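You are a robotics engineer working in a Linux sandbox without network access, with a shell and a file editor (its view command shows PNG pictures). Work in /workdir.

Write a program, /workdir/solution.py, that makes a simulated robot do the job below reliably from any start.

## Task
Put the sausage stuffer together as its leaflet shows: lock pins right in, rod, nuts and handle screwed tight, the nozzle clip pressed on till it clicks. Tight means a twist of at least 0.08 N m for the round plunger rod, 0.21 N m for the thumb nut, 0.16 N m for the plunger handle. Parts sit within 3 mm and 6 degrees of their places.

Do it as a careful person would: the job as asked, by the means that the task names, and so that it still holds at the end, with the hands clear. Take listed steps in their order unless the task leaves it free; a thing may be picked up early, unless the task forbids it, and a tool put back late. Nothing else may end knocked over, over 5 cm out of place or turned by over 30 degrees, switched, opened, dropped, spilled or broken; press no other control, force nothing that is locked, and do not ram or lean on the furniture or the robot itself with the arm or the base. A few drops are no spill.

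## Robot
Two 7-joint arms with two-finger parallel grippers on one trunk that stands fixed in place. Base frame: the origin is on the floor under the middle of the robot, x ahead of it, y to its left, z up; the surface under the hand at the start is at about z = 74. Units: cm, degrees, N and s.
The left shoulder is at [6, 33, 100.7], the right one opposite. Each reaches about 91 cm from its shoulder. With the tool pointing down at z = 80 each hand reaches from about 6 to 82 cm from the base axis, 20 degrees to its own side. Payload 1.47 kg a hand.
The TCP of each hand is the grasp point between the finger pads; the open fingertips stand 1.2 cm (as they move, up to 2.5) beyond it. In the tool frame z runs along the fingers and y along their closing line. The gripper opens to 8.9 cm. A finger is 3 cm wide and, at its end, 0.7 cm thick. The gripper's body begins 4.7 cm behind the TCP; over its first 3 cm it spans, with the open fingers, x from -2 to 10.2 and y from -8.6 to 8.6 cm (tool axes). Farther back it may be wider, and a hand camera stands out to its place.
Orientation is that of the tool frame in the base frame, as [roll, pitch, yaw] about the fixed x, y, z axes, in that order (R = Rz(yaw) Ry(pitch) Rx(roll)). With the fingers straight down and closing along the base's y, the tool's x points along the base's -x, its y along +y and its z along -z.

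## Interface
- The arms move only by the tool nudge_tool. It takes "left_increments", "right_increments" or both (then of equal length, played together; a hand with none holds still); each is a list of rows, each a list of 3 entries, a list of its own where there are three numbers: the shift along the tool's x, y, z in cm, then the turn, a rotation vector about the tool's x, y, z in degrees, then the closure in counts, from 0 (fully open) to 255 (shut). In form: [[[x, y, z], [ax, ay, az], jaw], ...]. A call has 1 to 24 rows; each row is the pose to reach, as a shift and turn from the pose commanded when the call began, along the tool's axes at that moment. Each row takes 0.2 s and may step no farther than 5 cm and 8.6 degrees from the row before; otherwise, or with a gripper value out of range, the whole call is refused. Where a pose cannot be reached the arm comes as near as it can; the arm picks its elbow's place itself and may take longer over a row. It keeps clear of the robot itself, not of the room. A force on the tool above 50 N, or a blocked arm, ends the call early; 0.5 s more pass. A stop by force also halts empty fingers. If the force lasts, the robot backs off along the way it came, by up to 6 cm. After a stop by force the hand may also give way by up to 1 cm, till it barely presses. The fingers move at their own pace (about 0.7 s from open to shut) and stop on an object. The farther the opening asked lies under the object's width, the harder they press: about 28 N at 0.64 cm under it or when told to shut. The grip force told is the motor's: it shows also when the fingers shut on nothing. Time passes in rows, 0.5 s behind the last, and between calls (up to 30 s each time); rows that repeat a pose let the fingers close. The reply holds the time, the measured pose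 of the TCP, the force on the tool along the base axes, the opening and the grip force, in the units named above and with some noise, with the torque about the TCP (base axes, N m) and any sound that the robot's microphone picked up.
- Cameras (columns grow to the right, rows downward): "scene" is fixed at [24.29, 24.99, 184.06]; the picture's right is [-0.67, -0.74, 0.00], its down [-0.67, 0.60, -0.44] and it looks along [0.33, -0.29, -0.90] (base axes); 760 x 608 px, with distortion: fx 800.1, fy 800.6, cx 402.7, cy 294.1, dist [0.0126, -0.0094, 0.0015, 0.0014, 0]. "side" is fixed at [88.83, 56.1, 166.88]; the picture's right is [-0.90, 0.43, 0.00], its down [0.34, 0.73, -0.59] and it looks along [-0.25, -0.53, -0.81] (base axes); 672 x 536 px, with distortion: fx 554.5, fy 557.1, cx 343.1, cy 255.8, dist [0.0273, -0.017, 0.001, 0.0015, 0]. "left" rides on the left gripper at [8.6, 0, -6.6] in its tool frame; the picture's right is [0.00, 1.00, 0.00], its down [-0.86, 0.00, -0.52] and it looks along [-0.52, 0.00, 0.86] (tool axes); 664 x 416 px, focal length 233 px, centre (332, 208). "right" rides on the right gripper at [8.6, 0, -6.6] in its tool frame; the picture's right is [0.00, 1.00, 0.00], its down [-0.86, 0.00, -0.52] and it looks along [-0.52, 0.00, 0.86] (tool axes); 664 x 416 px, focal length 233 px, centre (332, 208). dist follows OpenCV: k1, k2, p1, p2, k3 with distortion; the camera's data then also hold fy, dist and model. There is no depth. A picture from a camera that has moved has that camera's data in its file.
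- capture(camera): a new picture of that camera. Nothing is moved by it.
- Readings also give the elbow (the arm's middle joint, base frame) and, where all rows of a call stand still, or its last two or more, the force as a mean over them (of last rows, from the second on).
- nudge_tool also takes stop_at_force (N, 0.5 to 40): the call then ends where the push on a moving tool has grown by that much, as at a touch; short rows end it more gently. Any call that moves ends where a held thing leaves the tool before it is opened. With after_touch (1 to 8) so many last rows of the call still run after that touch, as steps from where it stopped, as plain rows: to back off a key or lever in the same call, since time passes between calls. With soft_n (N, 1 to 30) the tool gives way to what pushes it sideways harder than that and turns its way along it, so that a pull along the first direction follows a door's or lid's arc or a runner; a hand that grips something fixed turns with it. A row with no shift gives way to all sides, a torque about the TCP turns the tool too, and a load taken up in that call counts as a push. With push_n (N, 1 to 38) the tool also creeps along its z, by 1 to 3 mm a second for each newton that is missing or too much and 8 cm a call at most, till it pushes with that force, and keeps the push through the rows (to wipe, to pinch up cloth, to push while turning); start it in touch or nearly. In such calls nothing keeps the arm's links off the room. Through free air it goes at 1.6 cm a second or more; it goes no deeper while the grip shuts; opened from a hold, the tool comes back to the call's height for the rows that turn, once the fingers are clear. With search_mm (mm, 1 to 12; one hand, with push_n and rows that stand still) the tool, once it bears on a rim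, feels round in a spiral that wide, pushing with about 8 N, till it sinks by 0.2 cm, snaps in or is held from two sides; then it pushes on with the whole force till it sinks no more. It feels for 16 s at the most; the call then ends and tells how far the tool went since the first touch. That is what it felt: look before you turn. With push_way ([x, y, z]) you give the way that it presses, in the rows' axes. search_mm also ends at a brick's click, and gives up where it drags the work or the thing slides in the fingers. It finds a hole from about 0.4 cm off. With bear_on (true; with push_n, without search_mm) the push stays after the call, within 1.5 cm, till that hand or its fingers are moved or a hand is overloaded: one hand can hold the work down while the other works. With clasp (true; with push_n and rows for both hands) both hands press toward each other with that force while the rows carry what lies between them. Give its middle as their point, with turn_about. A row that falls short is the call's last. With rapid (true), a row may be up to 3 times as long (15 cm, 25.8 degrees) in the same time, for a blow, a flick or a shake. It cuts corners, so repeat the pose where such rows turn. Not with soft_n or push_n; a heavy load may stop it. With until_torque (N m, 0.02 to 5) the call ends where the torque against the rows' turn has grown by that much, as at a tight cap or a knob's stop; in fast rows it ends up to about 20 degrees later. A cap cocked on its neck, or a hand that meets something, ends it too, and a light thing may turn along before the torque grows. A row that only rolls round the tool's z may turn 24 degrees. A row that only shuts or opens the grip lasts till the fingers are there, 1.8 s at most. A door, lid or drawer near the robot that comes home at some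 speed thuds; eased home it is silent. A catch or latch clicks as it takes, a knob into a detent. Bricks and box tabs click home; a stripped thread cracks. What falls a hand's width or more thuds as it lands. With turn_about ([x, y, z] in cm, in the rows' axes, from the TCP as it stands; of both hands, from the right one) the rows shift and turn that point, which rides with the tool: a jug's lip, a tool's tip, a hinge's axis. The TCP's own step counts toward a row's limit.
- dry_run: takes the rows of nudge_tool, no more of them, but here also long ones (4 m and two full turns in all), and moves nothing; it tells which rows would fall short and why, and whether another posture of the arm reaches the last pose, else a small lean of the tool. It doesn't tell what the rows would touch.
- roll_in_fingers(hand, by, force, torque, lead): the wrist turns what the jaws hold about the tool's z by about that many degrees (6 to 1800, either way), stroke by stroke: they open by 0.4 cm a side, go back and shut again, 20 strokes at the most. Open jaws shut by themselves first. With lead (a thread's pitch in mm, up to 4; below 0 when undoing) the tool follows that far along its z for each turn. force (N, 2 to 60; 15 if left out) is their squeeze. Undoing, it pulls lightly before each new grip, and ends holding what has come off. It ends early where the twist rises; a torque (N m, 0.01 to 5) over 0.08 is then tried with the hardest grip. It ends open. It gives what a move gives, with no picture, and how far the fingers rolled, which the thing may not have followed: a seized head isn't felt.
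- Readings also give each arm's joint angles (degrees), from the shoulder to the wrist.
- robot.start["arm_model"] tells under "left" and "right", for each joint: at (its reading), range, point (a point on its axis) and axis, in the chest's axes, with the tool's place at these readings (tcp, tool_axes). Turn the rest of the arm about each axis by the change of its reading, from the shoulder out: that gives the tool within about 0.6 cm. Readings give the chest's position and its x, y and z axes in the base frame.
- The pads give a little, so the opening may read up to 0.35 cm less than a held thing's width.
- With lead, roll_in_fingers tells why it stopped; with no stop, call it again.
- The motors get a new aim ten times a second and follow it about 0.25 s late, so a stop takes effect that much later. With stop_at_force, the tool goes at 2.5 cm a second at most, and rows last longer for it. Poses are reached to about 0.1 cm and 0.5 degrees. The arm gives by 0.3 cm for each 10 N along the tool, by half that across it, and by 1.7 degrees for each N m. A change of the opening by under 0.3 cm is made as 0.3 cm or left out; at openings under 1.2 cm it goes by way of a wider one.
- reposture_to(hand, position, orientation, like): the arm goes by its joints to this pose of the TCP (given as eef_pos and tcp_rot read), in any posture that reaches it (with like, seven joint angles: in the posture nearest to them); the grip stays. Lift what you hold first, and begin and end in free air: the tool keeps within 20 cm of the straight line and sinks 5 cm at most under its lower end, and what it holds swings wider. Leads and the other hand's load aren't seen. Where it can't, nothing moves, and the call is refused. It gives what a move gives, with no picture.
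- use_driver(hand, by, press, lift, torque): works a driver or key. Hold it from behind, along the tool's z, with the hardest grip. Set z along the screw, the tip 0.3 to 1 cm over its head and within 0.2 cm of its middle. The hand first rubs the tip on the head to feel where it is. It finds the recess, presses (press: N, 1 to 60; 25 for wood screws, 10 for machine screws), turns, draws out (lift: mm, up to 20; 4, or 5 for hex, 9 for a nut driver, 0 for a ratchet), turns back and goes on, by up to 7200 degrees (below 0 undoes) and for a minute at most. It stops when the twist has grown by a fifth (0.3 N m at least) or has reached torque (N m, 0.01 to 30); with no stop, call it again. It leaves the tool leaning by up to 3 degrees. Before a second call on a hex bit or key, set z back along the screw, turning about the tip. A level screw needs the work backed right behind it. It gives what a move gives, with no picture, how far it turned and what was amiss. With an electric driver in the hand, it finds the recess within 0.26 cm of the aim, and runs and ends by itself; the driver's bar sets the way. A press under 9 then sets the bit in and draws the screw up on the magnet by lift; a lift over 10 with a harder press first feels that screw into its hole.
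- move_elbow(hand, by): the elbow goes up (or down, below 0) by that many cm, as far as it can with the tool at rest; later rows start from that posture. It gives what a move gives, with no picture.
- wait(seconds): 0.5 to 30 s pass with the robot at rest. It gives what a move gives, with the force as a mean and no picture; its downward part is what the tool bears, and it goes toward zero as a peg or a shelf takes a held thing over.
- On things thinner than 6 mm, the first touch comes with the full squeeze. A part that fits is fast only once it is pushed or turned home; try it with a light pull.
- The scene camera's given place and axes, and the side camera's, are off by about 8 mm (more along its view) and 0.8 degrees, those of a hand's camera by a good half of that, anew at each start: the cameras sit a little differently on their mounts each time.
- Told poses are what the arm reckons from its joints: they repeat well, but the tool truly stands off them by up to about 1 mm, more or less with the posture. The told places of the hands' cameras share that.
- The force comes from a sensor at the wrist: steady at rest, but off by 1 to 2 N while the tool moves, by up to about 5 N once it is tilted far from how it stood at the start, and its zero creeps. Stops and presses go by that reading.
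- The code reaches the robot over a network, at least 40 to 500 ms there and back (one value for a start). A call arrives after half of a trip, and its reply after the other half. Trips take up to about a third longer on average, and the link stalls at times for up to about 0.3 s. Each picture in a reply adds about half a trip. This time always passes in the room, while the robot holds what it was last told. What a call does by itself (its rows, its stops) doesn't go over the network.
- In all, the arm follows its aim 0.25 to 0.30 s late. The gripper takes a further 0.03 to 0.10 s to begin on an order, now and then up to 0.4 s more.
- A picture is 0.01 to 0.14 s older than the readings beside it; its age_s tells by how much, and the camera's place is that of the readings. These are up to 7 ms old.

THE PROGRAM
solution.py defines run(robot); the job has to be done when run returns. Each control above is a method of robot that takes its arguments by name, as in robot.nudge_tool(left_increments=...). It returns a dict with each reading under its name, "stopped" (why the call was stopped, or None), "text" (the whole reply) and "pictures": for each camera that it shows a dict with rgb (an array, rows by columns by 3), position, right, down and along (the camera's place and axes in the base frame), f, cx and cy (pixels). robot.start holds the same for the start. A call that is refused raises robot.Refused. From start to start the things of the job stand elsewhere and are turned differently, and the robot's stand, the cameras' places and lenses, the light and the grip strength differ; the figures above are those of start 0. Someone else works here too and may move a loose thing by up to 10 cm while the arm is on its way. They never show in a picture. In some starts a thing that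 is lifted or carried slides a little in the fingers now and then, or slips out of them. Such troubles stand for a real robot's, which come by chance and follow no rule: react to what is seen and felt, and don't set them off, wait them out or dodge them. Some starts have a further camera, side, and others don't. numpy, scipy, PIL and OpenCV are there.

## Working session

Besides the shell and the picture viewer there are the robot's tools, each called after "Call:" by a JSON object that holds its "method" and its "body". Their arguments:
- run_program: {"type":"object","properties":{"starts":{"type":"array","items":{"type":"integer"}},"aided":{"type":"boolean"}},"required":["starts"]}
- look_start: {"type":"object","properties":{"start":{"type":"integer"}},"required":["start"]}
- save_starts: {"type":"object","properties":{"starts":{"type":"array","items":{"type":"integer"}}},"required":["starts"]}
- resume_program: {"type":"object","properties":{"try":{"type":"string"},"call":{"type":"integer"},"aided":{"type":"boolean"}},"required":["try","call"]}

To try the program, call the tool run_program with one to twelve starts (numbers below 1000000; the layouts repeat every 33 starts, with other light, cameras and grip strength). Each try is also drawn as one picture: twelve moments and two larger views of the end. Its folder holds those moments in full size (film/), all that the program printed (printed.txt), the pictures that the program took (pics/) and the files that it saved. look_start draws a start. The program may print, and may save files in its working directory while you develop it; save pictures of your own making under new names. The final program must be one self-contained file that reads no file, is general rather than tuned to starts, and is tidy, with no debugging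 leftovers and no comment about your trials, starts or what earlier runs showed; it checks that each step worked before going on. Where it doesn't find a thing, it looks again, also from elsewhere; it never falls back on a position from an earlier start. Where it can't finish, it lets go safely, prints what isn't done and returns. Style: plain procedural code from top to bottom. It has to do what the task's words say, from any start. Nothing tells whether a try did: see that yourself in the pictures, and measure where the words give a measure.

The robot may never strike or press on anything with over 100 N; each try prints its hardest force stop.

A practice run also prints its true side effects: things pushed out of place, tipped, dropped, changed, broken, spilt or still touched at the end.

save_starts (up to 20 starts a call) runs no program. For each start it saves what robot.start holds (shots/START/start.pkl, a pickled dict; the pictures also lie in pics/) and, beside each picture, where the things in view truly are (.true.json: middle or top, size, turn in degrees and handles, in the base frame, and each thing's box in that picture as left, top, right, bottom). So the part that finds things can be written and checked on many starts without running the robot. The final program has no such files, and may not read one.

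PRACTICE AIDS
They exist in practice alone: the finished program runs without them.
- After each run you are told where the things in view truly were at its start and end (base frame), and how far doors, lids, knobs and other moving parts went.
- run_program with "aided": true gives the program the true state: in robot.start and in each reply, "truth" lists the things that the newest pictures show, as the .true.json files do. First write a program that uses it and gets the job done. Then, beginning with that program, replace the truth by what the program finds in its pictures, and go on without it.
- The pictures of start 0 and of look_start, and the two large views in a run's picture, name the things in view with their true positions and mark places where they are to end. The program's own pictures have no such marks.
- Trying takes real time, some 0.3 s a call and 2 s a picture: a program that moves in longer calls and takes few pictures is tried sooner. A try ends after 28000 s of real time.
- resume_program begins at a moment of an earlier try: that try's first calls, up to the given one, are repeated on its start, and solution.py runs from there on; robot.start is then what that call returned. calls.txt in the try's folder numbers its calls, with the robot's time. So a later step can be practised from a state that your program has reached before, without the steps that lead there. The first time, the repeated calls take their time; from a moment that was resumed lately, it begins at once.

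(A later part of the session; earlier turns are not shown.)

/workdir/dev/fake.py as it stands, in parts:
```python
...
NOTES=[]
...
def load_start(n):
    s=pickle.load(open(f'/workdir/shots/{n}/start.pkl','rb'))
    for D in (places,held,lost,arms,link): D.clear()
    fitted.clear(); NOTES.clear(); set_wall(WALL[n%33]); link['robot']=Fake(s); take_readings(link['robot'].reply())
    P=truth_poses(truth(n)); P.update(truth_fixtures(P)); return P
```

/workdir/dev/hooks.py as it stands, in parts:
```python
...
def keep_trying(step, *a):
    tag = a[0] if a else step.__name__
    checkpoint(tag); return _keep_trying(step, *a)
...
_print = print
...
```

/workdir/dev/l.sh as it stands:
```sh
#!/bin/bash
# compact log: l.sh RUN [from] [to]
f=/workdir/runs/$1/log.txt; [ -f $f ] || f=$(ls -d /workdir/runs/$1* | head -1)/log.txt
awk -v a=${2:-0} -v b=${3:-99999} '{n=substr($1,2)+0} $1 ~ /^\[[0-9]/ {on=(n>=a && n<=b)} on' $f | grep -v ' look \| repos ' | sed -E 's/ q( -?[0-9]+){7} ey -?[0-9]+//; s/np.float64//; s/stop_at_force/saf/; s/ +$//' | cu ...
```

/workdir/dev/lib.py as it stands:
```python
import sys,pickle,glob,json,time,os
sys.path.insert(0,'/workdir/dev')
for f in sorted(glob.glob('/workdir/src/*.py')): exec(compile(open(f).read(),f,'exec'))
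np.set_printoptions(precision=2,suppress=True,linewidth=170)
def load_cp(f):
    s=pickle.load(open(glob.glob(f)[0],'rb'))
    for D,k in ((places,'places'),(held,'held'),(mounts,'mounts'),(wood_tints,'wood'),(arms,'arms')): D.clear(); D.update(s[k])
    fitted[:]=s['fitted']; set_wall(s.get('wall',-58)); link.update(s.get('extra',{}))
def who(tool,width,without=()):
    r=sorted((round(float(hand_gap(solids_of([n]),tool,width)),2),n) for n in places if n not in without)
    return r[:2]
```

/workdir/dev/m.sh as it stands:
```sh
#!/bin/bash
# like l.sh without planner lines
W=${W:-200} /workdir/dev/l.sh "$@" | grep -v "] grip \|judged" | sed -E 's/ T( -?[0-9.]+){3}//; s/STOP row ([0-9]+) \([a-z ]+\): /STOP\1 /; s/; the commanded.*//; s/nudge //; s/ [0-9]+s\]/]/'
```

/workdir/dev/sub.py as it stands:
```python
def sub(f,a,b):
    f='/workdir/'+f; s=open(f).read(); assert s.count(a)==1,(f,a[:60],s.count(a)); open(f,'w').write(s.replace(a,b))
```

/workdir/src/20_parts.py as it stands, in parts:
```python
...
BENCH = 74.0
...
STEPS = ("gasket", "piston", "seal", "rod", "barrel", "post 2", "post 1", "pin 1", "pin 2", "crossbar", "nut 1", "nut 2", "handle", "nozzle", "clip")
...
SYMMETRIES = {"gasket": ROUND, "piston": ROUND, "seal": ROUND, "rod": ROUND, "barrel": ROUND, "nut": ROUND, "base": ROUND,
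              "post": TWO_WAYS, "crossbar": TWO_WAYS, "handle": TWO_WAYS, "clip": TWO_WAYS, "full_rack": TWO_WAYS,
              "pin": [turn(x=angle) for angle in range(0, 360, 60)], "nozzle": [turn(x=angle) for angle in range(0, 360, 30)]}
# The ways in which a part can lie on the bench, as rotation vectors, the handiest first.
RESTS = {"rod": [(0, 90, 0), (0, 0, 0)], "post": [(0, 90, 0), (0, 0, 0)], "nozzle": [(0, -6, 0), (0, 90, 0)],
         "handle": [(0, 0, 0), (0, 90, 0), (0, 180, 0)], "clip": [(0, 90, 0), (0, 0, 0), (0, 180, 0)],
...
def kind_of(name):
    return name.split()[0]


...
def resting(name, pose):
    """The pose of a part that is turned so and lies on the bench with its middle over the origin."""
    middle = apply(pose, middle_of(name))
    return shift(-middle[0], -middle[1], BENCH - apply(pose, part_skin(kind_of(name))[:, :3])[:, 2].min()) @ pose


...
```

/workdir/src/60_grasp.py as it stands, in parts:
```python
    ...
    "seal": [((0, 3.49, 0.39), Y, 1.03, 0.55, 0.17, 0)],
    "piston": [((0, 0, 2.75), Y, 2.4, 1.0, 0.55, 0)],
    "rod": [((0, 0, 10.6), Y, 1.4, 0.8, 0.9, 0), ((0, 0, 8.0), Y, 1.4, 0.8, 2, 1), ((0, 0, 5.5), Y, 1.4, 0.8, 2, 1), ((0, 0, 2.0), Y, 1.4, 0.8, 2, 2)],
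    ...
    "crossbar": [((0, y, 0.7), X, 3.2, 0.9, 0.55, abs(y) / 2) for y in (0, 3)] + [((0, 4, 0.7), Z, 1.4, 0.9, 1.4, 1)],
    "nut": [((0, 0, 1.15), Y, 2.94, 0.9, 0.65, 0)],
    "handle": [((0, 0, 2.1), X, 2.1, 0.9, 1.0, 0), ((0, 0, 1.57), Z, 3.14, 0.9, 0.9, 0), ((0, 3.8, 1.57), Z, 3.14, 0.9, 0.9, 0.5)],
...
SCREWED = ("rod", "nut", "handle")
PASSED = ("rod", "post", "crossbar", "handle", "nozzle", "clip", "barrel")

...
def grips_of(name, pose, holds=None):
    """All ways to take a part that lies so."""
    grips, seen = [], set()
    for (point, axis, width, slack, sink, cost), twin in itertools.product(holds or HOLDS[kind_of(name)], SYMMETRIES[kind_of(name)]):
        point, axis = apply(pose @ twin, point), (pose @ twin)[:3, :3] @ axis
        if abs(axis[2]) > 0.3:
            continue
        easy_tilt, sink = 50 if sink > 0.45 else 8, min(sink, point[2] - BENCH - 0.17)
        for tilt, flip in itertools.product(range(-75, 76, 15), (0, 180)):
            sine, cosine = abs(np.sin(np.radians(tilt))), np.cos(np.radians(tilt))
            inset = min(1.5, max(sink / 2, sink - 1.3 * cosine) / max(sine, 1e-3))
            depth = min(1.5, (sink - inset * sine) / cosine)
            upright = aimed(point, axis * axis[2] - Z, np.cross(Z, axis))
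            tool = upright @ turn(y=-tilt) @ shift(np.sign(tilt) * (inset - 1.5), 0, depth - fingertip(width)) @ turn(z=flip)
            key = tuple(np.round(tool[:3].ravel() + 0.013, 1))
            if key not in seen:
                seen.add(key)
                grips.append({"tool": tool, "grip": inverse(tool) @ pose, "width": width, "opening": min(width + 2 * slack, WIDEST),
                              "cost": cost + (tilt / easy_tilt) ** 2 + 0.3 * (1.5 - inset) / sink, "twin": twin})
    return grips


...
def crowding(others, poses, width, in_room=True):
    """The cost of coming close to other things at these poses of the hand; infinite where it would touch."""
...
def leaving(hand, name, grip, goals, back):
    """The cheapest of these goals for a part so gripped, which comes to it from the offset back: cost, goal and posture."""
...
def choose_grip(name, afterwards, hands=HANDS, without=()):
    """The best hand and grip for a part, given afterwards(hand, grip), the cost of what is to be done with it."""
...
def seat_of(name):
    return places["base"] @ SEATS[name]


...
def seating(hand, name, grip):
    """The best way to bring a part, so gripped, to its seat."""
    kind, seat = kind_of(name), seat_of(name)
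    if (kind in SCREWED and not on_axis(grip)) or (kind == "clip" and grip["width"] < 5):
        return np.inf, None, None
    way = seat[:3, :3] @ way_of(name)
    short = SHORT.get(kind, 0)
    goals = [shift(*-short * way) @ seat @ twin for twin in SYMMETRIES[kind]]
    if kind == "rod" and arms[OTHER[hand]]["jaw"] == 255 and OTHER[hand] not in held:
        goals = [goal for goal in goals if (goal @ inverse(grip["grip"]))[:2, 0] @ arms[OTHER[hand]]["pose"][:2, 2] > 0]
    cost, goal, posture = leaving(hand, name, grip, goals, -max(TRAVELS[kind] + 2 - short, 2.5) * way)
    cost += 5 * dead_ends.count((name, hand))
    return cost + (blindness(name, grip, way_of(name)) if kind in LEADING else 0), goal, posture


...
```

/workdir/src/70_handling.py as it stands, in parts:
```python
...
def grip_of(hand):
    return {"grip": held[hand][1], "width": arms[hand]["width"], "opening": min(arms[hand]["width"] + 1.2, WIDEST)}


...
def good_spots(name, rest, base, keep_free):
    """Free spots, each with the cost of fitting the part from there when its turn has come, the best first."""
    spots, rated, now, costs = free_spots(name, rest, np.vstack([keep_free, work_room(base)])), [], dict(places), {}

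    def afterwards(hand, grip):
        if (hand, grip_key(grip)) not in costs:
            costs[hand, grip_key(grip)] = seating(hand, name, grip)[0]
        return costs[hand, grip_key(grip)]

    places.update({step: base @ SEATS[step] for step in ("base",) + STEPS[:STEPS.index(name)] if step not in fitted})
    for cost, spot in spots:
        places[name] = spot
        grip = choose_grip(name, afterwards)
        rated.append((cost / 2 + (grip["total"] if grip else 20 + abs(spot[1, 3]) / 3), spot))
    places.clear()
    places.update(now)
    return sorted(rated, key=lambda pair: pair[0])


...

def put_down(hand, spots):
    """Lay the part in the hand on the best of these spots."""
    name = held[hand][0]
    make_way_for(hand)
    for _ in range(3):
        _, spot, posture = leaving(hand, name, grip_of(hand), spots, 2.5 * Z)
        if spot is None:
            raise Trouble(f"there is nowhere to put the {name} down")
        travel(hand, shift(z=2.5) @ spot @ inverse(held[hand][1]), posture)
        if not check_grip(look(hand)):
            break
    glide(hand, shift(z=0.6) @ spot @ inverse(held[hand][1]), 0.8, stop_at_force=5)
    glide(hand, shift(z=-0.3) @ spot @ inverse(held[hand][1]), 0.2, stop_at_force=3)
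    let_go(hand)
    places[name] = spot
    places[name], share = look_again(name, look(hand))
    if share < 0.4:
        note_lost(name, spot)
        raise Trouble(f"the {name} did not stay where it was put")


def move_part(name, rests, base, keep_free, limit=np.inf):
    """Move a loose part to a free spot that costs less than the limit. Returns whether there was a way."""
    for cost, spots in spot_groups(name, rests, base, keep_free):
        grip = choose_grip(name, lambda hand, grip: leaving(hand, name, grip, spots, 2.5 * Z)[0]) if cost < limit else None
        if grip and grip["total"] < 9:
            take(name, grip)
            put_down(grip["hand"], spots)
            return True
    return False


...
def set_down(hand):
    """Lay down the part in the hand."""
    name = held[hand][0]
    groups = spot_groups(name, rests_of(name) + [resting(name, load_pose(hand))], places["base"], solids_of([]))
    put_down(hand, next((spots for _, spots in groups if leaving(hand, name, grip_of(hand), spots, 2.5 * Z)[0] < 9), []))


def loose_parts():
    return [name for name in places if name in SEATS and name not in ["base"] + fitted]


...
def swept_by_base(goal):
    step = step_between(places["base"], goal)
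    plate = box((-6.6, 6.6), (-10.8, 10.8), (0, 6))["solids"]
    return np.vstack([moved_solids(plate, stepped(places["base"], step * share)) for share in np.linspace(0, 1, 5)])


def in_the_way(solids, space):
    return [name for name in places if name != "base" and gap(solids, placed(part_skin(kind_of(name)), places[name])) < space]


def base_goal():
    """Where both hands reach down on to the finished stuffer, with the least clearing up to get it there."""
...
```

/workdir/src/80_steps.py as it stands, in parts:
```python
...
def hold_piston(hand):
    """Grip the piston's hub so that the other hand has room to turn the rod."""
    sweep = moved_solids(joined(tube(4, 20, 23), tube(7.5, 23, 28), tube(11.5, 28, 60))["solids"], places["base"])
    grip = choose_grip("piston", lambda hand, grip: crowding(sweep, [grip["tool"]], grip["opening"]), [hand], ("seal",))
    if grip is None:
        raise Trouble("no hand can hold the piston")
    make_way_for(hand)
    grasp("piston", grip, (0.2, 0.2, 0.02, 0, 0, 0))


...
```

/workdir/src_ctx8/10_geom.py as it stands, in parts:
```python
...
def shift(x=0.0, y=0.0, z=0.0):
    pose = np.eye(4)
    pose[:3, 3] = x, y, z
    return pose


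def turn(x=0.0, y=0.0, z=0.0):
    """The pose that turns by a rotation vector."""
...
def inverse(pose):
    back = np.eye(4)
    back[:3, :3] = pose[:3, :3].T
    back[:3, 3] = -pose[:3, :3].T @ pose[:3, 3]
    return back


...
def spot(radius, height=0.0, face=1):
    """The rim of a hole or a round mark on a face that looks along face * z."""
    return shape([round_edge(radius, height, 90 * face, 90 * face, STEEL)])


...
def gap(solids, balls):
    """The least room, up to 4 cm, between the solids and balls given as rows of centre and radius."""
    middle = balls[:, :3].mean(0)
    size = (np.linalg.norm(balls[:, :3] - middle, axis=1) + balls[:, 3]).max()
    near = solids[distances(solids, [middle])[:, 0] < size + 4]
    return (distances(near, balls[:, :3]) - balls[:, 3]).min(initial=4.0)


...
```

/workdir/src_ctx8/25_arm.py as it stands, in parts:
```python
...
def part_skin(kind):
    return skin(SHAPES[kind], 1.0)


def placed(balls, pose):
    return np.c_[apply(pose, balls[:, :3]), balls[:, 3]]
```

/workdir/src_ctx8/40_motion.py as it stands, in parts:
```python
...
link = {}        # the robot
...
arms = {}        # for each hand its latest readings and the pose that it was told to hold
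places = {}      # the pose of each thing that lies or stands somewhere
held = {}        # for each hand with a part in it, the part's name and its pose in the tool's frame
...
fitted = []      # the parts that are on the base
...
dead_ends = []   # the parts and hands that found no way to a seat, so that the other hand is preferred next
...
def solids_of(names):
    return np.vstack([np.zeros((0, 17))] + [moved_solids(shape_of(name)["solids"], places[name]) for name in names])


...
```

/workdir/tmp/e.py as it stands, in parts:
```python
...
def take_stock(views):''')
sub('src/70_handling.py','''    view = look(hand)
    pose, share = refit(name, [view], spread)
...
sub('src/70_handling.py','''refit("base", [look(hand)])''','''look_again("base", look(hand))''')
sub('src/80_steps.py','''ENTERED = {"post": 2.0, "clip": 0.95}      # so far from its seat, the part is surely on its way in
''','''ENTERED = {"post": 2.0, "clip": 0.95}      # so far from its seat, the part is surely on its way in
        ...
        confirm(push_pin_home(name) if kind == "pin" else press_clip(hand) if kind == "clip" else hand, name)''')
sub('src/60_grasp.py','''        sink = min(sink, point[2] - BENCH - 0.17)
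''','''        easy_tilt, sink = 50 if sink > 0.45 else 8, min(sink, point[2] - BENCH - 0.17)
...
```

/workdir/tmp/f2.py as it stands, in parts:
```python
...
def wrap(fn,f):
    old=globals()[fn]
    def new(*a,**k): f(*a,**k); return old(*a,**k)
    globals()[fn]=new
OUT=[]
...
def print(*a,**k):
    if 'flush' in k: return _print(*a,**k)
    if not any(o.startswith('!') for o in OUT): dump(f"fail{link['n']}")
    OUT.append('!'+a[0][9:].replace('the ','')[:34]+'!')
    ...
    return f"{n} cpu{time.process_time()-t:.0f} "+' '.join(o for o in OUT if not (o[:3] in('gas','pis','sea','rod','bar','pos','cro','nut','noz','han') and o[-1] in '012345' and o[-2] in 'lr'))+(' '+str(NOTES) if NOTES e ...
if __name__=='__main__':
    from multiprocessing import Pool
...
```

```bash
cd /workdir && ls -t tmp/*.py | head -20; grep -l "rests_of\|RESTS" tmp/*.py; dev/m.sh 041_start1 0 9999 | grep "PRINT\|LOST\|find " | cut -c1-200 | head -30
```

```text
tmp/cnt.py
tmp/fn.py
tmp/la.py
tmp/e.py
tmp/r2.py
tmp/p3.py
tmp/p.py
tmp/p2.py
tmp/h3.py
tmp/h2.py
tmp/h.py
tmp/q.py
tmp/f2.py
tmp/p1.py
tmp/c3.py
tmp/c2.py
tmp/c1.py
tmp/f8.py
tmp/f7.py
tmp/f2b.py
tmp/d2.py
tmp/f6.py
[21] find barrel 73.55 -11.25 74.00 | -0.0 0.0 -0.0 cpu 3
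[21] find piston 78.31 -31.07 73.98 | 0.0 -0.0 -0.0 cpu 3
[21] find nozzle 52.36 37.30 76.79 | 0.0 0.0 2.2 cpu 31
[21] find gasket 47.11 -8.25 75.20 | -0.0 0.0 0.0 cpu 3
[21] find seal 45.50 -19.66 75.17 | 0.0 0.0 0.0 cpu 3
[21] find crossbar 63.07 -21.56 74.01 | -0.0 -0.0 6.9 cpu 6
[21] find handle 60.78 26.46 75.08 | 86.2 90.0 0.0 cpu 14
[21] find clip 44.87 18.36 74.67 | 132.9 90.0 0.0 cpu 5
[21] find pin 1 50.98 12.36 74.83 | -0.0 -0.0 -6.4 cpu 3
[21] find pin 2 49.92 19.78 74.83 | 0.0 -0.0 -13.7 cpu 3
[21] find nut 1 52.71 5.50 74.01 | -0.0 -0.0 0.0 cpu 2
[21] find nut 2 40.05 10.98 74.00 | -0.0 0.0 0.0 cpu 2
[44] LOST gasket 35.92 -9.02 76.45 | -0.1 -0.2 -0.0 [('yellow gasket', [47.2, -8.3, 77.6], -97.0, 1, [77.2, 78.0])]
[44] PRINT Trouble: the gasket slipped out of the fingers.
[66] find gasket 36.10 -8.02 74.00 | 0.0 -0.0 0.0 cpu 8
[345] LOST post 2 55.01 15.88 106.10 | 0.7 -0.2 -91.0 [('square post', [72.8, 38.3, 84.3], -97.0, 0, [74.8, 93.9]), ('square post', [71.5, 28.4, 84.9], -97.0, 0, [75.3, 94.4])]
[345] PRINT Trouble: the post 2 slipped out of the fingers.
[366] LOST pin 1 49.95 19.78 74.87 | 0.0 0.0 -14.7 [('lock pin', [49.7, 20.5, 74.8], -74.0, 90, [74.0, 75.6]), ('lock pin', [36.0, 6.0, 74.8], -118.0, 90, [74.0, 75.6])]
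[366] find post 2 54.82 17.77 74.70 | -93.3 90.0 0.0 cpu 48
[366] find pin 1 47.32 19.78 74.82 | 0.0 0.0 17.6 cpu 3
[503] LOST crossbar 63.41 -21.41 82.20 | 0.3 -0.7 7.0 [('red crossbar', [63.1, -21.6, 76.7], 97.0, 0, [76.0, 77.4])]
[503] PRINT Trouble: the crossbar slipped out of the fingers.
[525] find crossbar 63.32 -21.61 74.04 | 0.0 -0.0 7.1 cpu 9
[631] LOST nut 2 55.54 10.19 100.40 | 0.1 0.2 -33.6 [('thumb nut', [48.2, 27.1, 76.9], -83.0, 0, [76.0, 77.8]), ('thumb nut', [59.9, 11.8, 94.3], 154.0, 0, [93.4, 95.2])]
[631] PRINT Trouble: the nut 2 slipped out of the fingers.
[652] find nut 2 48.65 24.37 75.79 | -180.0 -0.0 -180.0 cpu 11
[759] PRINT Trouble: no hand gets a good grip on the nut 2.
[848] LOST nut 2 36.33 2.92 76.30 | 179.9 -3.7 179.9 [('thumb nut', [36.0, 3.0, 74.9], 108.0, 180, [74.0, 75.8]), ('thumb nut', [59.9, 11.8, 94.3], 154.0, 0, [93.4, 95.2])]
[848] PRINT Trouble: the nut 2 slipped out of the fingers.
[869] find nut 2 36.00 2.95 75.79 | -180.0 0.0 -180.0 cpu 8
```

```bash
cd /workdir && cat tmp/f8.py; echo ------; cat tmp/f7.py; echo -----; cat tmp/f6.py; ls runs/041_start1/cp_*
```

```text
exec(open('/workdir/dev/lib.py').read())
import warnings; warnings.filterwarnings('ignore')
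load_cp(f'/workdir/tmp/fail3.pkl'); h='left'; print(held.keys(),arms[h]['pose'].round(1),arms[h]['joints'].round(),arms[h]['width'],places['clip'][:3,3] if 'clip' in places else 0)
solids=np.vstack([obstacles(),arm_solids(OTHER[h])])
print('start gap',arm_gap(h,arms[h]['joints'],solids),who(arms[h]['pose'],arms[h]['width']))
if not held:
    g=plan_pickup('clip'); tool=g['tool']@shift(z=-5); end=best_posture(h,tool,solids,g['posture'])[0]
else:
    _,goal,q=seating(h,'clip',grip_of(h)); tool=shift(-1.8,0,3.4)@goal@inverse(held[h][1]); end=best_posture(h,tool,solids,q)[0]
print(tool.round(1),end.round(),arm_gap(h,end,solids),who(tool,arms[h]['width']))
R=[(route_risk(h,r,solids),len(r)) for r in routes(h,arms[h]['joints'],end,solids)]; print(np.round(sorted(R)[:5],2).tolist(),len(R))
------
exec(open('/workdir/dev/lib.py').read())
import warnings; warnings.filterwarnings('ignore')
load_cp(f'/workdir/tmp/pins3.pkl')
for name,h in (('pin 1','left'),('pin 2','right')):
  others=solids_of(o for o in places if o!=name); S=np.vstack([ROOM['solids'],others])
  seen=set()
  for g in grips_of(name,shift(-1.4)@seat_of(name)):
    T=g['tool']; tag=f"t{np.degrees(np.arctan2(T[0,2],-T[2,2])):.0f}{'up' if T[0,0]+T[2,0]>0 else 'dn'}"
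    if tag not in('t-15dn','t0dn','t-0dn','t15dn','t30dn','t60up','t45up') or tag in seen: continue
    seen.add(tag); back=-3.6*X
    c1=crowding(others,[shift(*s*back)@T for s in (0,.3,.6,1)],1.85)/2; c2=crowding(others,[T@shift(z=-a) for a in (0,2.5,5)],2.4)/2
    q,a=best_posture(h,T,S); q2,a2=best_posture(h,T,S,onward=(shift(*back)@T,T@shift(z=-5)))
    print(name,tag,round(c1,1),round(c2,1),who(T,1.85,[name]),round(a,1),q.round() if q is not None else 0,round(a2,1),q2.round() if q2 is not None else 0,'blind',round(blindness(name,g,X),1))
-----
exec(open('/workdir/dev/lib.py').read())
import warnings; warnings.filterwarnings('ignore')
set_wall(-49.1); places['base']=shift(57,5,BENCH)
for n in ('gasket','piston','seal','rod','barrel','post 1','post 2'): places[n]=seat_of(n); fitted.append(n)
name=sys.argv[1]
for yaw in eval(sys.argv[2]):
  print('yaw',yaw)
  for x in (38,42,46,50,56):
    row=[]
    for y in (-25,-15,-5,5,15,25,35):
        places[name]=shift(x,y)@turn(z=yaw)@rests_of(name)[0]
        if gap(solids_of(['base']),placed(part_skin(kind_of(name)),places[name]))<2: row.append('    -    '); continue
        g=choose_grip(name,lambda h,g:seating(h,name,g)[0])
        row.append('   inf   ' if g is None else f"{g['hand'][0]}{g['total']:4.1f}/{np.degrees(np.arccos(-g['tool'][2,2])):2.0f} ")
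    print(x,*row,flush=True)
runs/041_start1/cp_barrel.pkl
runs/041_start1/cp_bring_base_near.pkl
runs/041_start1/cp_crossbar.pkl
runs/041_start1/cp_gasket.pkl
runs/041_start1/cp_nut_1.pkl
runs/041_start1/cp_nut_2.pkl
runs/041_start1/cp_pin_1.pkl
runs/041_start1/cp_pin_2.pkl
runs/041_start1/cp_piston.pkl
runs/041_start1/cp_post_1.pkl
runs/041_start1/cp_post_2.pkl
runs/041_start1/cp_rod.pkl
runs/041_start1/cp_seal.pkl
runs/041_start1/cp_survey.pkl
```

```bash
cd /workdir && cat > tmp/drop.py <<'E'
exec(open('/workdir/tmp/f2.py').read().split("if __name__")[0])
def case(c):
    n,name,angles,x,y,yaw=c
    OUT.clear(); places.update(load_start(n)); t=time.process_time(); link['n']=n; dead_ends.clear()
    goal=base_goal(); places['base']=goal
    for s in STEPS[:STEPS.index(name)]: places[s]=seat_of(s); fitted.append(s)
    for o in loose_parts():
        if o!=name and o in in_the_way(swept_by_base(goal),1): places[o]=shift(0,200)@places[o]
    for k in range(60):
        r=np.random.default_rng(k).normal(size=2)*k/4
        places[name]=shift(x+r[0],y+r[1])@turn(z=yaw)@resting(name,turn(*angles))
        if gap(solids_of(o for o in places if o!=name),placed(part_skin(kind_of(name)),places[name]))>0.3 and places[name][0,3]>32: break
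    where=places[name][:2,3].round()
    import signal; signal.signal(signal.SIGALRM,lambda *a:(_ for _ in ()).throw(KeyboardInterrupt())); signal.alarm(200)
    link['now']=name
    try: ok=keep_trying(fit_part,name)
    except KeyboardInterrupt: ok='TIMEOUT'
    signal.alarm(0)
    return f"{'ok  ' if ok is True else 'FAIL'} {n} {name} {angles} {where} {yaw} cpu{time.process_time()-t:.0f} "+' '.join(OUT)[:230]+(' '+str(NOTES)[:100] if NOTES else '')
if __name__=='__main__':
    rng=np.random.default_rng(int(sys.argv[3]) if len(sys.argv)>3 else 0)
    C=[(int(rng.integers(33)),name,a,rng.uniform(36,62),rng.uniform(-25,30),int(rng.integers(360))) for name,a in eval(sys.argv[1]) for _ in range(int(sys.argv[2]))]
    from multiprocessing import Pool
    with Pool(2) as p:
        for r in p.imap_unordered(case,C): print(r,flush=True)
E
OMP_NUM_THREADS=1 timeout 570 python3 tmp/drop.py "[('nut 2',(0,180,0)),('nut 1',(0,90,0)),('piston',(0,143,0))]" 3
```

```text
FAIL 28 nut 2 (0, 180, 0) [ 43. -23.] 229 cpu197 nut2:r5 vnut !there is nowhere to put nut 2 down! vnut nut2:r0 vnut
FAIL 2 nut 2 (0, 180, 0) [57. 25.] 5 cpu196 handle:l1 vhan nut2:l0 vnut
ok   18 nut 1 (0, 90, 0) [ 58. -26.] 336 cpu3 nut1:r2
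ok   13 nut 1 (0, 90, 0) [36. 16.] 308 cpu4 nut1:l1
ok   27 nut 1 (0, 90, 0) [64. -6.] 63 cpu2 nut1:l1
FAIL 2 piston (0, 143, 0) [ 44. -27.] 107 cpu157 !no hand can get at piston.! !no hand can get at piston.! !no hand can get at piston.! !no hand can get at piston.! !no hand can get at piston.! !no hand can get at piston.! !no hand can get at piston.! !no hand can get at piston.
FAIL 16 nut 2 (0, 180, 0) [61. -5.] 218 cpu198 nut2:r6 vnut nut2:r0 vnut
FAIL 0 piston (0, 143, 0) [50.  8.] 44 cpu138 !no hand can get at piston.! !no hand can get at piston.! !no hand can get at piston.! !no hand can get at piston.! !no hand can get at piston.! !no hand can get at piston.! !no hand can get at piston.! !no hand can get at piston.
FAIL 8 piston (0, 143, 0) [47. 31.] 221 cpu133 !no hand can get at piston.! !no hand can get at piston.! !no hand can get at piston.! !no hand can get at piston.! !no hand can get at piston.! !no hand can get at piston.! !no hand can get at piston.! !no hand can get at piston.
```

```bash
cd /workdir && cat > tmp/d3.py <<'E'
exec(open('/workdir/tmp/drop.py').read().split("if __name__")[0])
def timed(fn):
    old=globals()[fn]
    def new(*a,**k):
        t=time.process_time(); r=old(*a,**k); d=time.process_time()-t
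        if fn=='good_spots': s=[round(c,1) for c,_ in r][:8],len(r),np.round(a[1][2,:3],1)
        elif fn=='plan_pickup': s=r and round(r['total'],1)
        else: s=''
        _print(fn,a[0],round(d,1),s,flush=True); return r
    globals()[fn]=new
for f in ('good_spots','plan_pickup','put_down','move_part'): timed(f)
wrap('take',lambda n,g:_print('TAKE',n,g['hand'],round(g['total'],1),g['tool'][:3,2].round(2),places[n][:3,2].round(1),places[n][:3,3].round(),flush=True))
_print(case(eval(sys.argv[1])))
E
OMP_NUM_THREADS=1 timeout 570 python3 tmp/d3.py "(16,'nut 2',(0,180,0),61,-5,218)"
```

```text
Traceback (most recent call last):
  File "/workdir/tmp/d3.py", line 1, in <module>
    exec(open('/workdir/tmp/drop.py').read().split("if __name__")[0])
    ~~~~^^^^^^^^^^^^^^^^^^^^^^^^^^^^^^^^^^^^^^^^^^^^^^^^^^^^^^^^^^^^^
  File "<string>", line 1
    exec(open('/workdir/tmp/f2.py').read().split("
                                                 ^
SyntaxError: unterminated string literal (detected at line 1)
```

```bash
cd /workdir && sed -i '1s/.*/exec(open("\/workdir\/tmp\/drop.py").read().rsplit("if __name__",1)[0])/' tmp/d3.py && OMP_NUM_THREADS=1 timeout 570 python3 tmp/d3.py "(16,'nut 2',(0,180,0),61,-5,218)"
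```

```text
plan_pickup nut 2 0.5 None
good_spots nut 2 7.1 ([np.float64(1.1), np.float64(1.3), np.float64(1.5), np.float64(1.8), np.float64(2.1), np.float64(2.2), np.float64(3.6), np.float64(3.7)], 8, array([0., 0., 1.]))
good_spots nut 2 12.5 ([np.float64(20.7), np.float64(21.0), np.float64(21.1), np.float64(21.2), np.float64(21.2), np.float64(21.3), np.float64(21.4), np.float64(21.6)], 27, array([-1.,  0.,  0.]))
good_spots nut 2 3.6 ([np.float64(21.1), np.float64(21.3), np.float64(23.2), np.float64(23.9), np.float64(24.6), np.float64(26.6), np.float64(27.9), np.float64(30.1)], 8, array([-0.,  0., -1.]))
move_part nut 2 24.8 
plan_pickup nut 2 0.5 None
plan_pickup nut 2 0.5 None
plan_pickup nut 2 0.5 None
plan_pickup nut 2 0.5 None
good_spots nut 2 7.2 ([np.float64(1.1), np.float64(1.3), np.float64(1.5), np.float64(1.8), np.float64(2.1), np.float64(2.2), np.float64(3.6), np.float64(3.7)], 8, array([0., 0., 1.]))
good_spots nut 2 12.9 ([np.float64(20.7), np.float64(21.0), np.float64(21.1), np.float64(21.2), np.float64(21.2), np.float64(21.3), np.float64(21.4), np.float64(21.6)], 27, array([-1.,  0.,  0.]))
good_spots nut 2 3.6 ([np.float64(21.1), np.float64(21.3), np.float64(23.2), np.float64(23.9), np.float64(24.6), np.float64(26.6), np.float64(27.9), np.float64(30.1)], 8, array([-0.,  0., -1.]))
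TAKE nut 2 right 5.1 [ 0. -0. -1.] [-0. -0. -1.] [61. -5. 76.]
put_down right 1.2 
move_part nut 2 29.5 
plan_pickup nut 2 0.4 None
good_spots nut 2 7.4 ([np.float64(1.2), np.float64(1.2), np.float64(1.6), np.float64(1.8), np.float64(2.1), np.float64(2.2), np.float64(3.5), np.float64(3.8)], 8, array([0., 0., 1.]))
good_spots nut 2 12.4 ([np.float64(20.6), np.float64(20.7), np.float64(21.0), np.float64(21.0), np.float64(21.2), np.float64(21.3), np.float64(21.4), np.float64(21.5)], 27, array([-1.,  0.,  0.]))
good_spots nut 2 3.9 ([np.float64(21.1), np.float64(21.3), np.float64(22.1), np.float64(23.3), np.float64(23.9), np.float64(24.6), np.float64(26.8), np.float64(28.0)], 8, array([-0.,  0., -1.]))
move_part nut 2 25.3 
plan_pickup nut 2 0.5 None
plan_pickup nut 2 0.5 None
plan_pickup nut 2 0.5 None
plan_pickup nut 2 0.5 None
good_spots nut 2 8.9 ([np.float64(1.2), np.float64(1.2), np.float64(1.6), np.float64(1.8), np.float64(2.1), np.float64(2.2), np.float64(3.5), np.float64(3.8)], 8, array([0., 0., 1.]))
good_spots nut 2 12.3 ([np.float64(20.6), np.float64(20.7), np.float64(21.0), np.float64(21.0), np.float64(21.2), np.float64(21.3), np.float64(21.4), np.float64(21.5)], 27, array([-1.,  0.,  0.]))
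good_spots nut 2 3.6 ([np.float64(21.1), np.float64(21.3), np.float64(22.1), np.float64(23.3), np.float64(23.9), np.float64(24.6), np.float64(26.8), np.float64(28.0)], 8, array([-0.,  0., -1.]))
TAKE nut 2 right 0.2 [ 0.  0. -1.] [ 0.  0. -1.] [42. -3. 76.]
put_down right 0.0 
move_part nut 2 28.3 
plan_pickup nut 2 0.4 None
good_spots nut 2 8.0 ([np.float64(1.2), np.float64(1.2), np.float64(1.6), np.float64(1.8), np.float64(2.1), np.float64(2.2), np.float64(3.5), np.float64(3.8)], 8, array([0., 0., 1.]))
good_spots nut 2 12.5 ([np.float64(20.6), np.float64(20.7), np.float64(21.0), np.float64(21.0), np.float64(21.2), np.float64(21.3), np.float64(21.4), np.float64(21.5)], 27, array([-1.,  0.,  0.]))
good_spots nut 2 3.8 ([np.float64(21.1), np.float64(21.3), np.float64(22.1), np.float64(23.3), np.float64(23.9), np.float64(24.6), np.float64(26.8), np.float64(28.0)], 8, array([-0.,  0., -1.]))
move_part nut 2 25.6 
plan_pickup nut 2 0.4 None
plan_pickup nut 2 0.4 None
plan_pickup nut 2 0.4 None
plan_pickup nut 2 0.4 None
good_spots nut 2 9.3 ([np.float64(1.2), np.float64(1.2), np.float64(1.6), np.float64(1.8), np.float64(2.1), np.float64(2.2), np.float64(3.5), np.float64(3.8)], 8, array([0., 0., 1.]))
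good_spots nut 2 13.1 ([np.float64(20.6), np.float64(20.7), np.float64(21.0), np.float64(21.0), np.float64(21.2), np.float64(21.3), np.float64(21.4), np.float64(21.5)], 27, array([-1.,  0.,  0.]))
good_spots nut 2 3.9 ([np.float64(21.1), np.float64(21.3), np.float64(22.1), np.float64(23.3), np.float64(23.9), np.float64(24.6), np.float64(26.8), np.float64(28.0)], 8, array([-0.,  0., -1.]))
TAKE nut 2 right 0.2 [ 0.  0. -1.] [ 0.  0. -1.] [42. -3. 76.]
put_down right 0.0 
move_part nut 2 29.8 
plan_pickup nut 2 0.5 None
good_spots nut 2 8.8 ([np.float64(1.2), np.float64(1.2), np.float64(1.6), np.float64(1.8), np.float64(2.1), np.float64(2.2), np.float64(3.5), np.float64(3.8)], 8, array([0., 0., 1.]))
good_spots nut 2 13.1 ([np.float64(20.6), np.float64(20.7), np.float64(21.0), np.float64(21.0), np.float64(21.2), np.float64(21.3), np.float64(21.4), np.float64(21.5)], 27, array([-1.,  0.,  0.]))
FAIL 16 nut 2 (0, 180, 0) [61. -5.] 218 cpu201 nut2:r5 vnut nut2:r0 vnut nut2:r0 vnut
```

```bash
cd /workdir && dev/m.sh 041_start1 366 440 | grep "refit\|held\|look" | cut -c1-150 | head -20
```

```text
[370] refit post 2 54.83 17.81 74.70 | -93.3 90.0 0.0 moved 0.01 0.04 0.01 share 0.92
[375] held post 2 change -0.05 -0.01 0.00 0.01 -0.08 0.06 share 0.86
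[380] held post 2 change -0.01 0.00 -0.00 -0.01 -0.03 -0.04 share 0.86
[382] held post 2 change 0.01 0.00 -0.00 -0.00 0.09 -0.03 share 0.85
[388] refit post 2 59.96 -4.61 75.53 | 0.0 0.6 1.3 moved 0.02 0.00 0.02 share 0.85
[394] refit post 1 72.84 38.52 74.83 | 0.0 -0.0 -6.2 moved 0.05 0.18 -0.00 share 0.90
[399] held post 1 change -0.01 -0.00 0.02 -0.02 0.66 -0.01 share 0.94
[402] held post 1 change 0.01 -0.00 0.01 0.04 0.10 -0.06 share 0.94
[404] held post 1 change 0.01 -0.00 0.00 -0.01 -0.03 -0.01 share 0.93
[410] refit post 1 59.84 11.96 75.56 | 0.8 0.0 1.0 moved 0.00 0.00 0.03 share 0.93
[415] refit pin 1 47.39 19.81 74.82 | 0.0 -0.0 16.4 moved 0.09 -0.02 0.00 share 0.84
[420] held pin 1 change -0.00 0.00 -0.01 -0.00 -0.55 0.00 share 0.76
[420] held pin 1 change 0.28 -0.00 -0.67 -0.01 -11.81 0.15 share 0.59
[423] held pin 1 change 0.01 -0.00 -0.00 -0.00 0.23 -0.02 share 0.70
[423] held pin 1 change 0.30 -0.00 -0.65 0.01 -10.85 0.24 share 0.50
[428] refit pin 1 56.77 30.48 74.82 | 0.0 -0.0 84.3 moved 0.01 -0.03 0.00 share 0.85
[431] refit pin 1 56.77 30.42 74.82 | -0.0 -0.0 84.3 moved 0.00 -0.06 -0.00 share 0.97
[436] held pin 1 change -0.04 -0.00 -0.01 -0.00 0.28 0.03 share 0.84
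[439] held pin 1 change 0.18 -0.00 0.04 -0.01 0.15 0.19 share 0.63
[439] held pin 1 change 0.04 -0.00 0.27 -0.03 0.94 0.59 share 0.82
```

```bash
cd /workdir && python3 dev/v.py 041_start1 "370 380 402" 3 520 "post 2,post 1" raw
```

```text
(no output)
```

View /workdir/tmp/a.png

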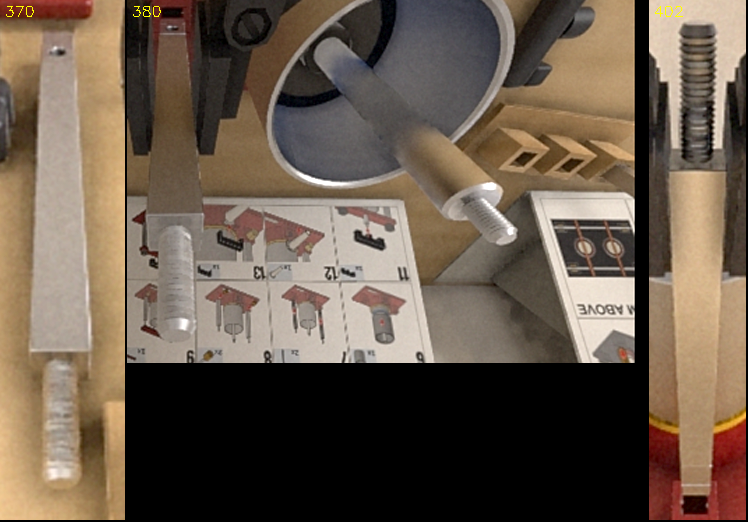

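```bash
cd /workdir && python3 - <<'E'
exec(open('/workdir/dev/sub.py').read())
sub('src/70_handling.py','''def put_down(hand, spots):
''','''def laying(hand, name, grip, spots):
    """The best of these spots for a part so gripped, with the fingers closing level: cost, pose and posture."""
    goals = [spot @ twin for spot in spots for twin in SYMMETRIES[kind_of(name)] if abs((spot @ twin @ inverse(grip["grip"]))[2, 1]) < 0.3]
    return leaving(hand, name, grip, goals[::1 + len(goals) // 25 * 2], 2.5 * Z)


def put_down(hand, spots):
''')
sub('src/70_handling.py',"leaving(hand, name, grip_of(hand), spots, 2.5 * Z)\n","laying(hand, name, grip_of(hand), spots)\n")
sub('src/70_handling.py',"lambda hand, grip: leaving(hand, name, grip, spots, 2.5 * Z)[0])","lambda hand, grip: laying(hand, name, grip, spots)[0])")
sub('src/70_handling.py',"if leaving(hand, name, grip_of(hand), spots, 2.5 * Z)[0] < 9","if laying(hand, name, grip_of(hand), spots)[0] < 9")
sub('src/20_parts.py','"post": [(0, 90, 0), (0, 0, 0)]','"post": [(0, 90, 0), (90, 0, 0), (0, 0, 0)]')
sub('src/60_grasp.py','"piston": [((0, 0, 2.75), Y, 2.4, 1.0, 0.55, 0)],','"piston": [((0, 0, 2.75), Y, 2.4, 1.0, 0.55, 0), ((0, 0, 0.5), Y, 7.92, 0.48, 0.5, 5)],')
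sub('src/60_grasp.py','"clip", "barrel")','"clip", "barrel", "piston")')
sub('src/60_grasp.py','''(kind == "clip" and grip["width"] < 5):''','''(kind == "clip" and grip["width"] < 5) or (kind == "piston" and grip["width"] > 5):''')
sub('src/80_steps.py','''    grip = choose_grip("piston", lambda hand, grip: crowding(sweep, [grip["tool"]], grip["opening"]), [hand], ("seal",))''','''    grip = choose_grip("piston", lambda hand, grip: crowding(sweep, [grip["tool"]], grip["opening"]) if grip["width"] < 5 else np.inf, [hand], ("seal",))''')
E
OMP_NUM_THREADS=1 timeout 570 python3 tmp/d3.py "(16,'nut 2',(0,180,0),61,-5,218)" > tmp/o1 & OMP_NUM_THREADS=1 timeout 570 python3 tmp/d3.py "(0,'piston',(0,143,0),50,8,44)" > tmp/o2; wait; cat tmp/o1 tmp/o2 | sed 's/np.float64//g'
```

```text
plan_pickup nut 2 0.6 None
good_spots nut 2 9.0 ([(1.1), (1.3), (1.5), (1.8), (2.1), (2.2), (3.6), (3.7)], 8, array([0., 0., 1.]))
good_spots nut 2 14.0 ([(20.7), (21.0), (21.1), (21.2), (21.2), (21.3), (21.4), (21.6)], 27, array([-1.,  0.,  0.]))
good_spots nut 2 4.0 ([(21.1), (21.3), (23.2), (23.9), (24.6), (26.6), (27.9), (30.1)], 8, array([-0.,  0., -1.]))
move_part nut 2 28.8 
plan_pickup nut 2 0.6 None
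plan_pickup nut 2 0.6 None
plan_pickup nut 2 0.5 None
plan_pickup nut 2 0.5 None
good_spots nut 2 7.9 ([(1.1), (1.3), (1.5), (1.8), (2.1), (2.2), (3.6), (3.7)], 8, array([0., 0., 1.]))
good_spots nut 2 12.9 ([(20.7), (21.0), (21.1), (21.2), (21.2), (21.3), (21.4), (21.6)], 27, array([-1.,  0.,  0.]))
good_spots nut 2 4.5 ([(21.1), (21.3), (23.2), (23.9), (24.6), (26.6), (27.9), (30.1)], 8, array([-0.,  0., -1.]))
TAKE nut 2 right 5.1 [ 0. -0. -1.] [-0. -0. -1.] [61. -5. 76.]
put_down right 1.1 
move_part nut 2 31.7 
plan_pickup nut 2 0.6 None
good_spots nut 2 8.7 ([(1.2), (1.2), (1.6), (1.8), (2.1), (2.2), (3.5), (3.8)], 8, array([0., 0., 1.]))
good_spots nut 2 12.3 ([(20.6), (20.7), (21.0), (21.0), (21.2), (21.3), (21.4), (21.5)], 27, array([-1.,  0.,  0.]))
good_spots nut 2 4.0 ([(21.1), (21.3), (22.1), (23.3), (23.9), (24.6), (26.8), (28.0)], 8, array([-0.,  0., -1.]))
move_part nut 2 26.5 
plan_pickup nut 2 0.5 None
plan_pickup nut 2 0.4 None
plan_pickup nut 2 0.5 None
plan_pickup nut 2 0.5 None
good_spots nut 2 8.1 ([(1.2), (1.2), (1.6), (1.8), (2.1), (2.2), (3.5), (3.8)], 8, array([0., 0., 1.]))
good_spots nut 2 12.6 ([(20.6), (20.7), (21.0), (21.0), (21.2), (21.3), (21.4), (21.5)], 27, array([-1.,  0.,  0.]))
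TAKE nut 2 right 4.6 [-0.61  0.61 -0.5 ] [ 0.  0. -1.] [42. -3. 76.]
put_down right 1.2 
move_part nut 2 24.5 
plan_pickup nut 2 0.4 None
good_spots nut 2 9.3 ([(1.3), (1.3), (1.5), (1.7), (1.9), (3.0), (3.5), (5.5)], 8, array([0., 0., 1.]))
good_spots nut 2 12.6 ([(20.3), (20.4), (20.4), (20.5), (20.5), (20.5), (20.6), (20.6)], 27, array([-1.,  0.,  0.]))
good_spots nut 2 3.9 ([(20.3), (21.1), (23.4), (23.6), (24.0), (26.9), (27.0), (27.1)], 8, array([-0.,  0., -1.]))
move_part nut 2 27.2 
plan_pickup nut 2 0.3 None
plan_pickup nut 2 0.3 None
plan_pickup nut 2 0.3 None
plan_pickup nut 2 0.3 None
good_spots nut 2 8.2 ([(1.3), (1.3), (1.5), (1.7), (1.9), (3.0), (3.5), (5.5)], 8, array([0., 0., 1.]))
good_spots nut 2 12.1 ([(20.3), (20.4), (20.4), (20.5), (20.5), (20.5), (20.6), (20.6)], 27, array([-1.,  0.,  0.]))
TAKE nut 2 right 0.3 [-0.17  0.19 -0.97] [0.7 0.7 0. ] [38. -1. 75.]
put_down right 0.0 
move_part nut 2 22.0 
plan_pickup nut 2 0.3 None
good_spots nut 2 8.1 ([(1.3), (1.3), (1.6), (1.8), (1.9), (3.0), (3.5), (5.5)], 8, array([0., 0., 1.]))
good_spots nut 2 13.5 ([(20.3), (20.4), (20.4), (20.5), (20.5), (20.5), (20.6), (20.6)], 27, array([-1.,  0.,  0.]))
good_spots nut 2 3.9 ([(20.3), (21.0), (23.4), (23.6), (24.0), (26.9), (27.0), (27.1)], 8, array([-0.,  0., -1.]))
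move_part nut 2 26.7 
plan_pickup nut 2 0.3 None
plan_pickup nut 2 0.3 None
FAIL 16 nut 2 (0, 180, 0) [61. -5.] 218 cpu200 nut2:r5 vnut nut2:r5 vnut nut2:r0 vnut
plan_pickup piston 4.9 6.4
TAKE piston left 6.4 [-0.02 -0.3  -0.95] [ 0.4  0.4 -0.8] [49.  7. 78.]
ok   0 piston (0, 143, 0) [49.  7.] 44 cpu7 piston:l6 >0
```

```bash
cd /workdir && python3 - <<'E'
exec(open('/workdir/dev/sub.py').read())
sub('src/60_grasp.py','"nut": [((0, 0, 1.15), Y, 2.94, 0.9, 0.65, 0)],','"nut": [((0, 0, 1.15), Y, 2.94, 0.9, 0.65, 0), ((0, 0, 1.7), Y, 2.94, 0.9, 0.65, 2)],')
sub('src/60_grasp.py',"        if abs(axis[2]) > 0.3:\n","        if abs(axis[2]) > 0.3 or point[2] < BENCH + 0.2:\n")
E
sed -i 's/signal.alarm(200)/signal.alarm(400)/' tmp/drop.py
OMP_NUM_THREADS=1 timeout 570 python3 tmp/d3.py "(16,'nut 2',(0,180,0),61,-5,218)" > tmp/o1 & OMP_NUM_THREADS=1 timeout 570 python3 tmp/d3.py "(1,'nut 2',(0,180,0),48,24,44)" > tmp/o2; wait; cat tmp/o1 tmp/o2 | grep "TAKE\|ok\|FAIL"
```

```text
TAKE nut 2 right 5.1 [ 0. -0. -1.] [-0. -0. -1.] [61. -5. 76.]
TAKE nut 2 right 4.6 [-0.61  0.61 -0.5 ] [ 0.  0. -1.] [42. -3. 76.]
TAKE nut 2 right 0.3 [-0.17  0.19 -0.97] [0.7 0.7 0. ] [38. -1. 75.]
TAKE nut 2 right 0.3 [-0.    0.26 -0.97] [1. 0. 0.] [41.  0. 75.]
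FAIL 16 nut 2 (0, 180, 0) [61. -5.] 218 cpu399 nut2:r5 vnut nut2:r5 vnut nut2:r0 vnut nut2:r0 vnut
TAKE nut 2 left 4.8 [-0.76 -0.42 -0.5 ] [ 0.  0. -1.] [48. 24. 76.]
TAKE nut 2 left 4.5 [-0.64 -0.58 -0.5 ] [0.7 0.7 0. ] [41. 11. 75.]
TAKE nut 2 right 1.2 [ 0.  0. -1.] [0. 0. 1.] [42. 12. 74.]
ok   1 nut 2 (0, 180, 0) [48. 24.] 44 cpu101 nut2:l5 vnut nut2:l5 vnut nut2:r1
```

```bash
cd /workdir && python3 - <<'E'
exec(open('/workdir/dev/sub.py').read())
sub('src/70_handling.py',"else 20 + abs(spot[1, 3]) / 3), spot))","else 23 + abs(spot[1, 3]) / 3 + 3 * spot[0, 2]), spot))")
E
OMP_NUM_THREADS=1 timeout 570 python3 tmp/d3.py "(16,'nut 2',(0,180,0),61,-5,218)" > tmp/o1 & OMP_NUM_THREADS=1 timeout 570 python3 tmp/d3.py "(28,'nut 2',(0,180,0),43,-23,229)" > tmp/o2; wait; cat tmp/o1 tmp/o2 | grep "TAKE\|ok\|FAIL"
```

```text
TAKE nut 2 right 5.1 [ 0. -0. -1.] [-0. -0. -1.] [61. -5. 76.]
TAKE nut 2 right 2.9 [-0.61  0.61 -0.5 ] [ 0.  0. -1.] [42. -3. 76.]
TAKE nut 2 right 6.4 [ 0.85 -0.16 -0.5 ] [-1.   0.2  0. ] [49. -9. 75.]
TAKE nut 2 right 0.9 [ 0.  0. -1.] [0. 0. 1.] [48. -9. 74.]
ok   16 nut 2 (0, 180, 0) [61. -5.] 218 cpu209 nut2:r5 vnut nut2:r3 vnut nut2:r6 vnut nut2:r1
TAKE nut 2 right 4.7 [ 0.06 -0.86 -0.5 ] [-0. -0. -1.] [ 43. -23.  76.]
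TAKE nut 2 left 8.4 [ 0.83 -0.29 -0.48] [-1.   0.2  0. ] [ 46. -12.  75.]
TAKE nut 2 left 8.4 [ 0.83 -0.29 -0.48] [-1.   0.2  0. ] [ 46. -12.  75.]
TAKE nut 2 right 0.2 [ 0.  0. -1.] [-1.   0.2  0. ] [ 46. -12.  75.]
TAKE nut 2 right 0.2 [-0.  0. -1.] [-0.9 -0.5  0. ] [40. -6. 75.]
FAIL 28 nut 2 (0, 180, 0) [ 43. -23.] 229 cpu394 nut2:r5 vnut nut2:l8 !left arm cannot reach where it sho! nut2:l8 !left arm cannot reach where it sho! nut2:r0 vnut nut2:r0 vnut
```

```bash
cd /workdir && python3 - <<'E'
exec(open('/workdir/dev/sub.py').read())
sub('src/70_handling.py',"23 + abs(spot[1, 3]) / 3 + 3 * spot[0, 2]","20 + abs(spot[1, 3]) / 3 + 4 * abs(spot[0, 2])")
E
cat > tmp/f9.py <<'E'
exec(open('/workdir/dev/lib.py').read())
import warnings; warnings.filterwarnings('ignore')
load_cp('/workdir/tmp/fail28.pkl'); h='left'; print(held.keys(),arms[h]['pose'].round(1),arms[h]['joints'].round(),arms[h]['width'],arms['right']['pose'][:3,3])
E
python3 tmp/f9.py
OMP_NUM_THREADS=1 timeout 570 python3 tmp/d3.py "(16,'nut 2',(0,180,0),61,-5,218)" > tmp/o1 & OMP_NUM_THREADS=1 timeout 570 python3 tmp/d3.py "(28,'nut 2',(0,180,0),43,-23,229)" > tmp/o2; wait; cat tmp/o1 tmp/o2 | grep "TAKE\|ok\|FAIL"
```

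```text
dict_keys([]) [[  1.   0.  -0.  34.]
 [  0.  -1.  -0.  31.]
 [ -0.   0.  -1. 104.]
 [  0.   0.   0.   1.]] [  4. -40.   0. 139.   0.  81.   4.] 4.736000000000001 [ 34. -27. 104.]
TAKE nut 2 right 5.1 [ 0. -0. -1.] [-0. -0. -1.] [61. -5. 76.]
TAKE nut 2 right 3.5 [-0.61  0.61 -0.5 ] [ 0.  0. -1.] [42. -3. 76.]
TAKE nut 2 left 5.9 [ 0.05 -0.87 -0.48] [0.1 1.  0. ] [42. -4. 75.]
TAKE nut 2 right 0.9 [ 0.  0. -1.] [0. 0. 1.] [48. -9. 74.]
ok   16 nut 2 (0, 180, 0) [61. -5.] 218 cpu234 nut2:r5 vnut nut2:r3 vnut nut2:l6 vnut nut2:r1
TAKE nut 2 right 5.1 [ 0.06 -0.86 -0.5 ] [-0. -0. -1.] [ 43. -23.  76.]
TAKE nut 2 left 6.9 [ 0.05 -0.87 -0.48] [0.1 1.  0. ] [ 45. -13.  75.]
TAKE nut 2 right 0.9 [ 0.  0. -1.] [0. 0. 1.] [ 45. -21.  74.]
ok   28 nut 2 (0, 180, 0) [ 43. -23.] 229 cpu112 nut2:r5 vnut nut2:l7 vnut nut2:r1
```

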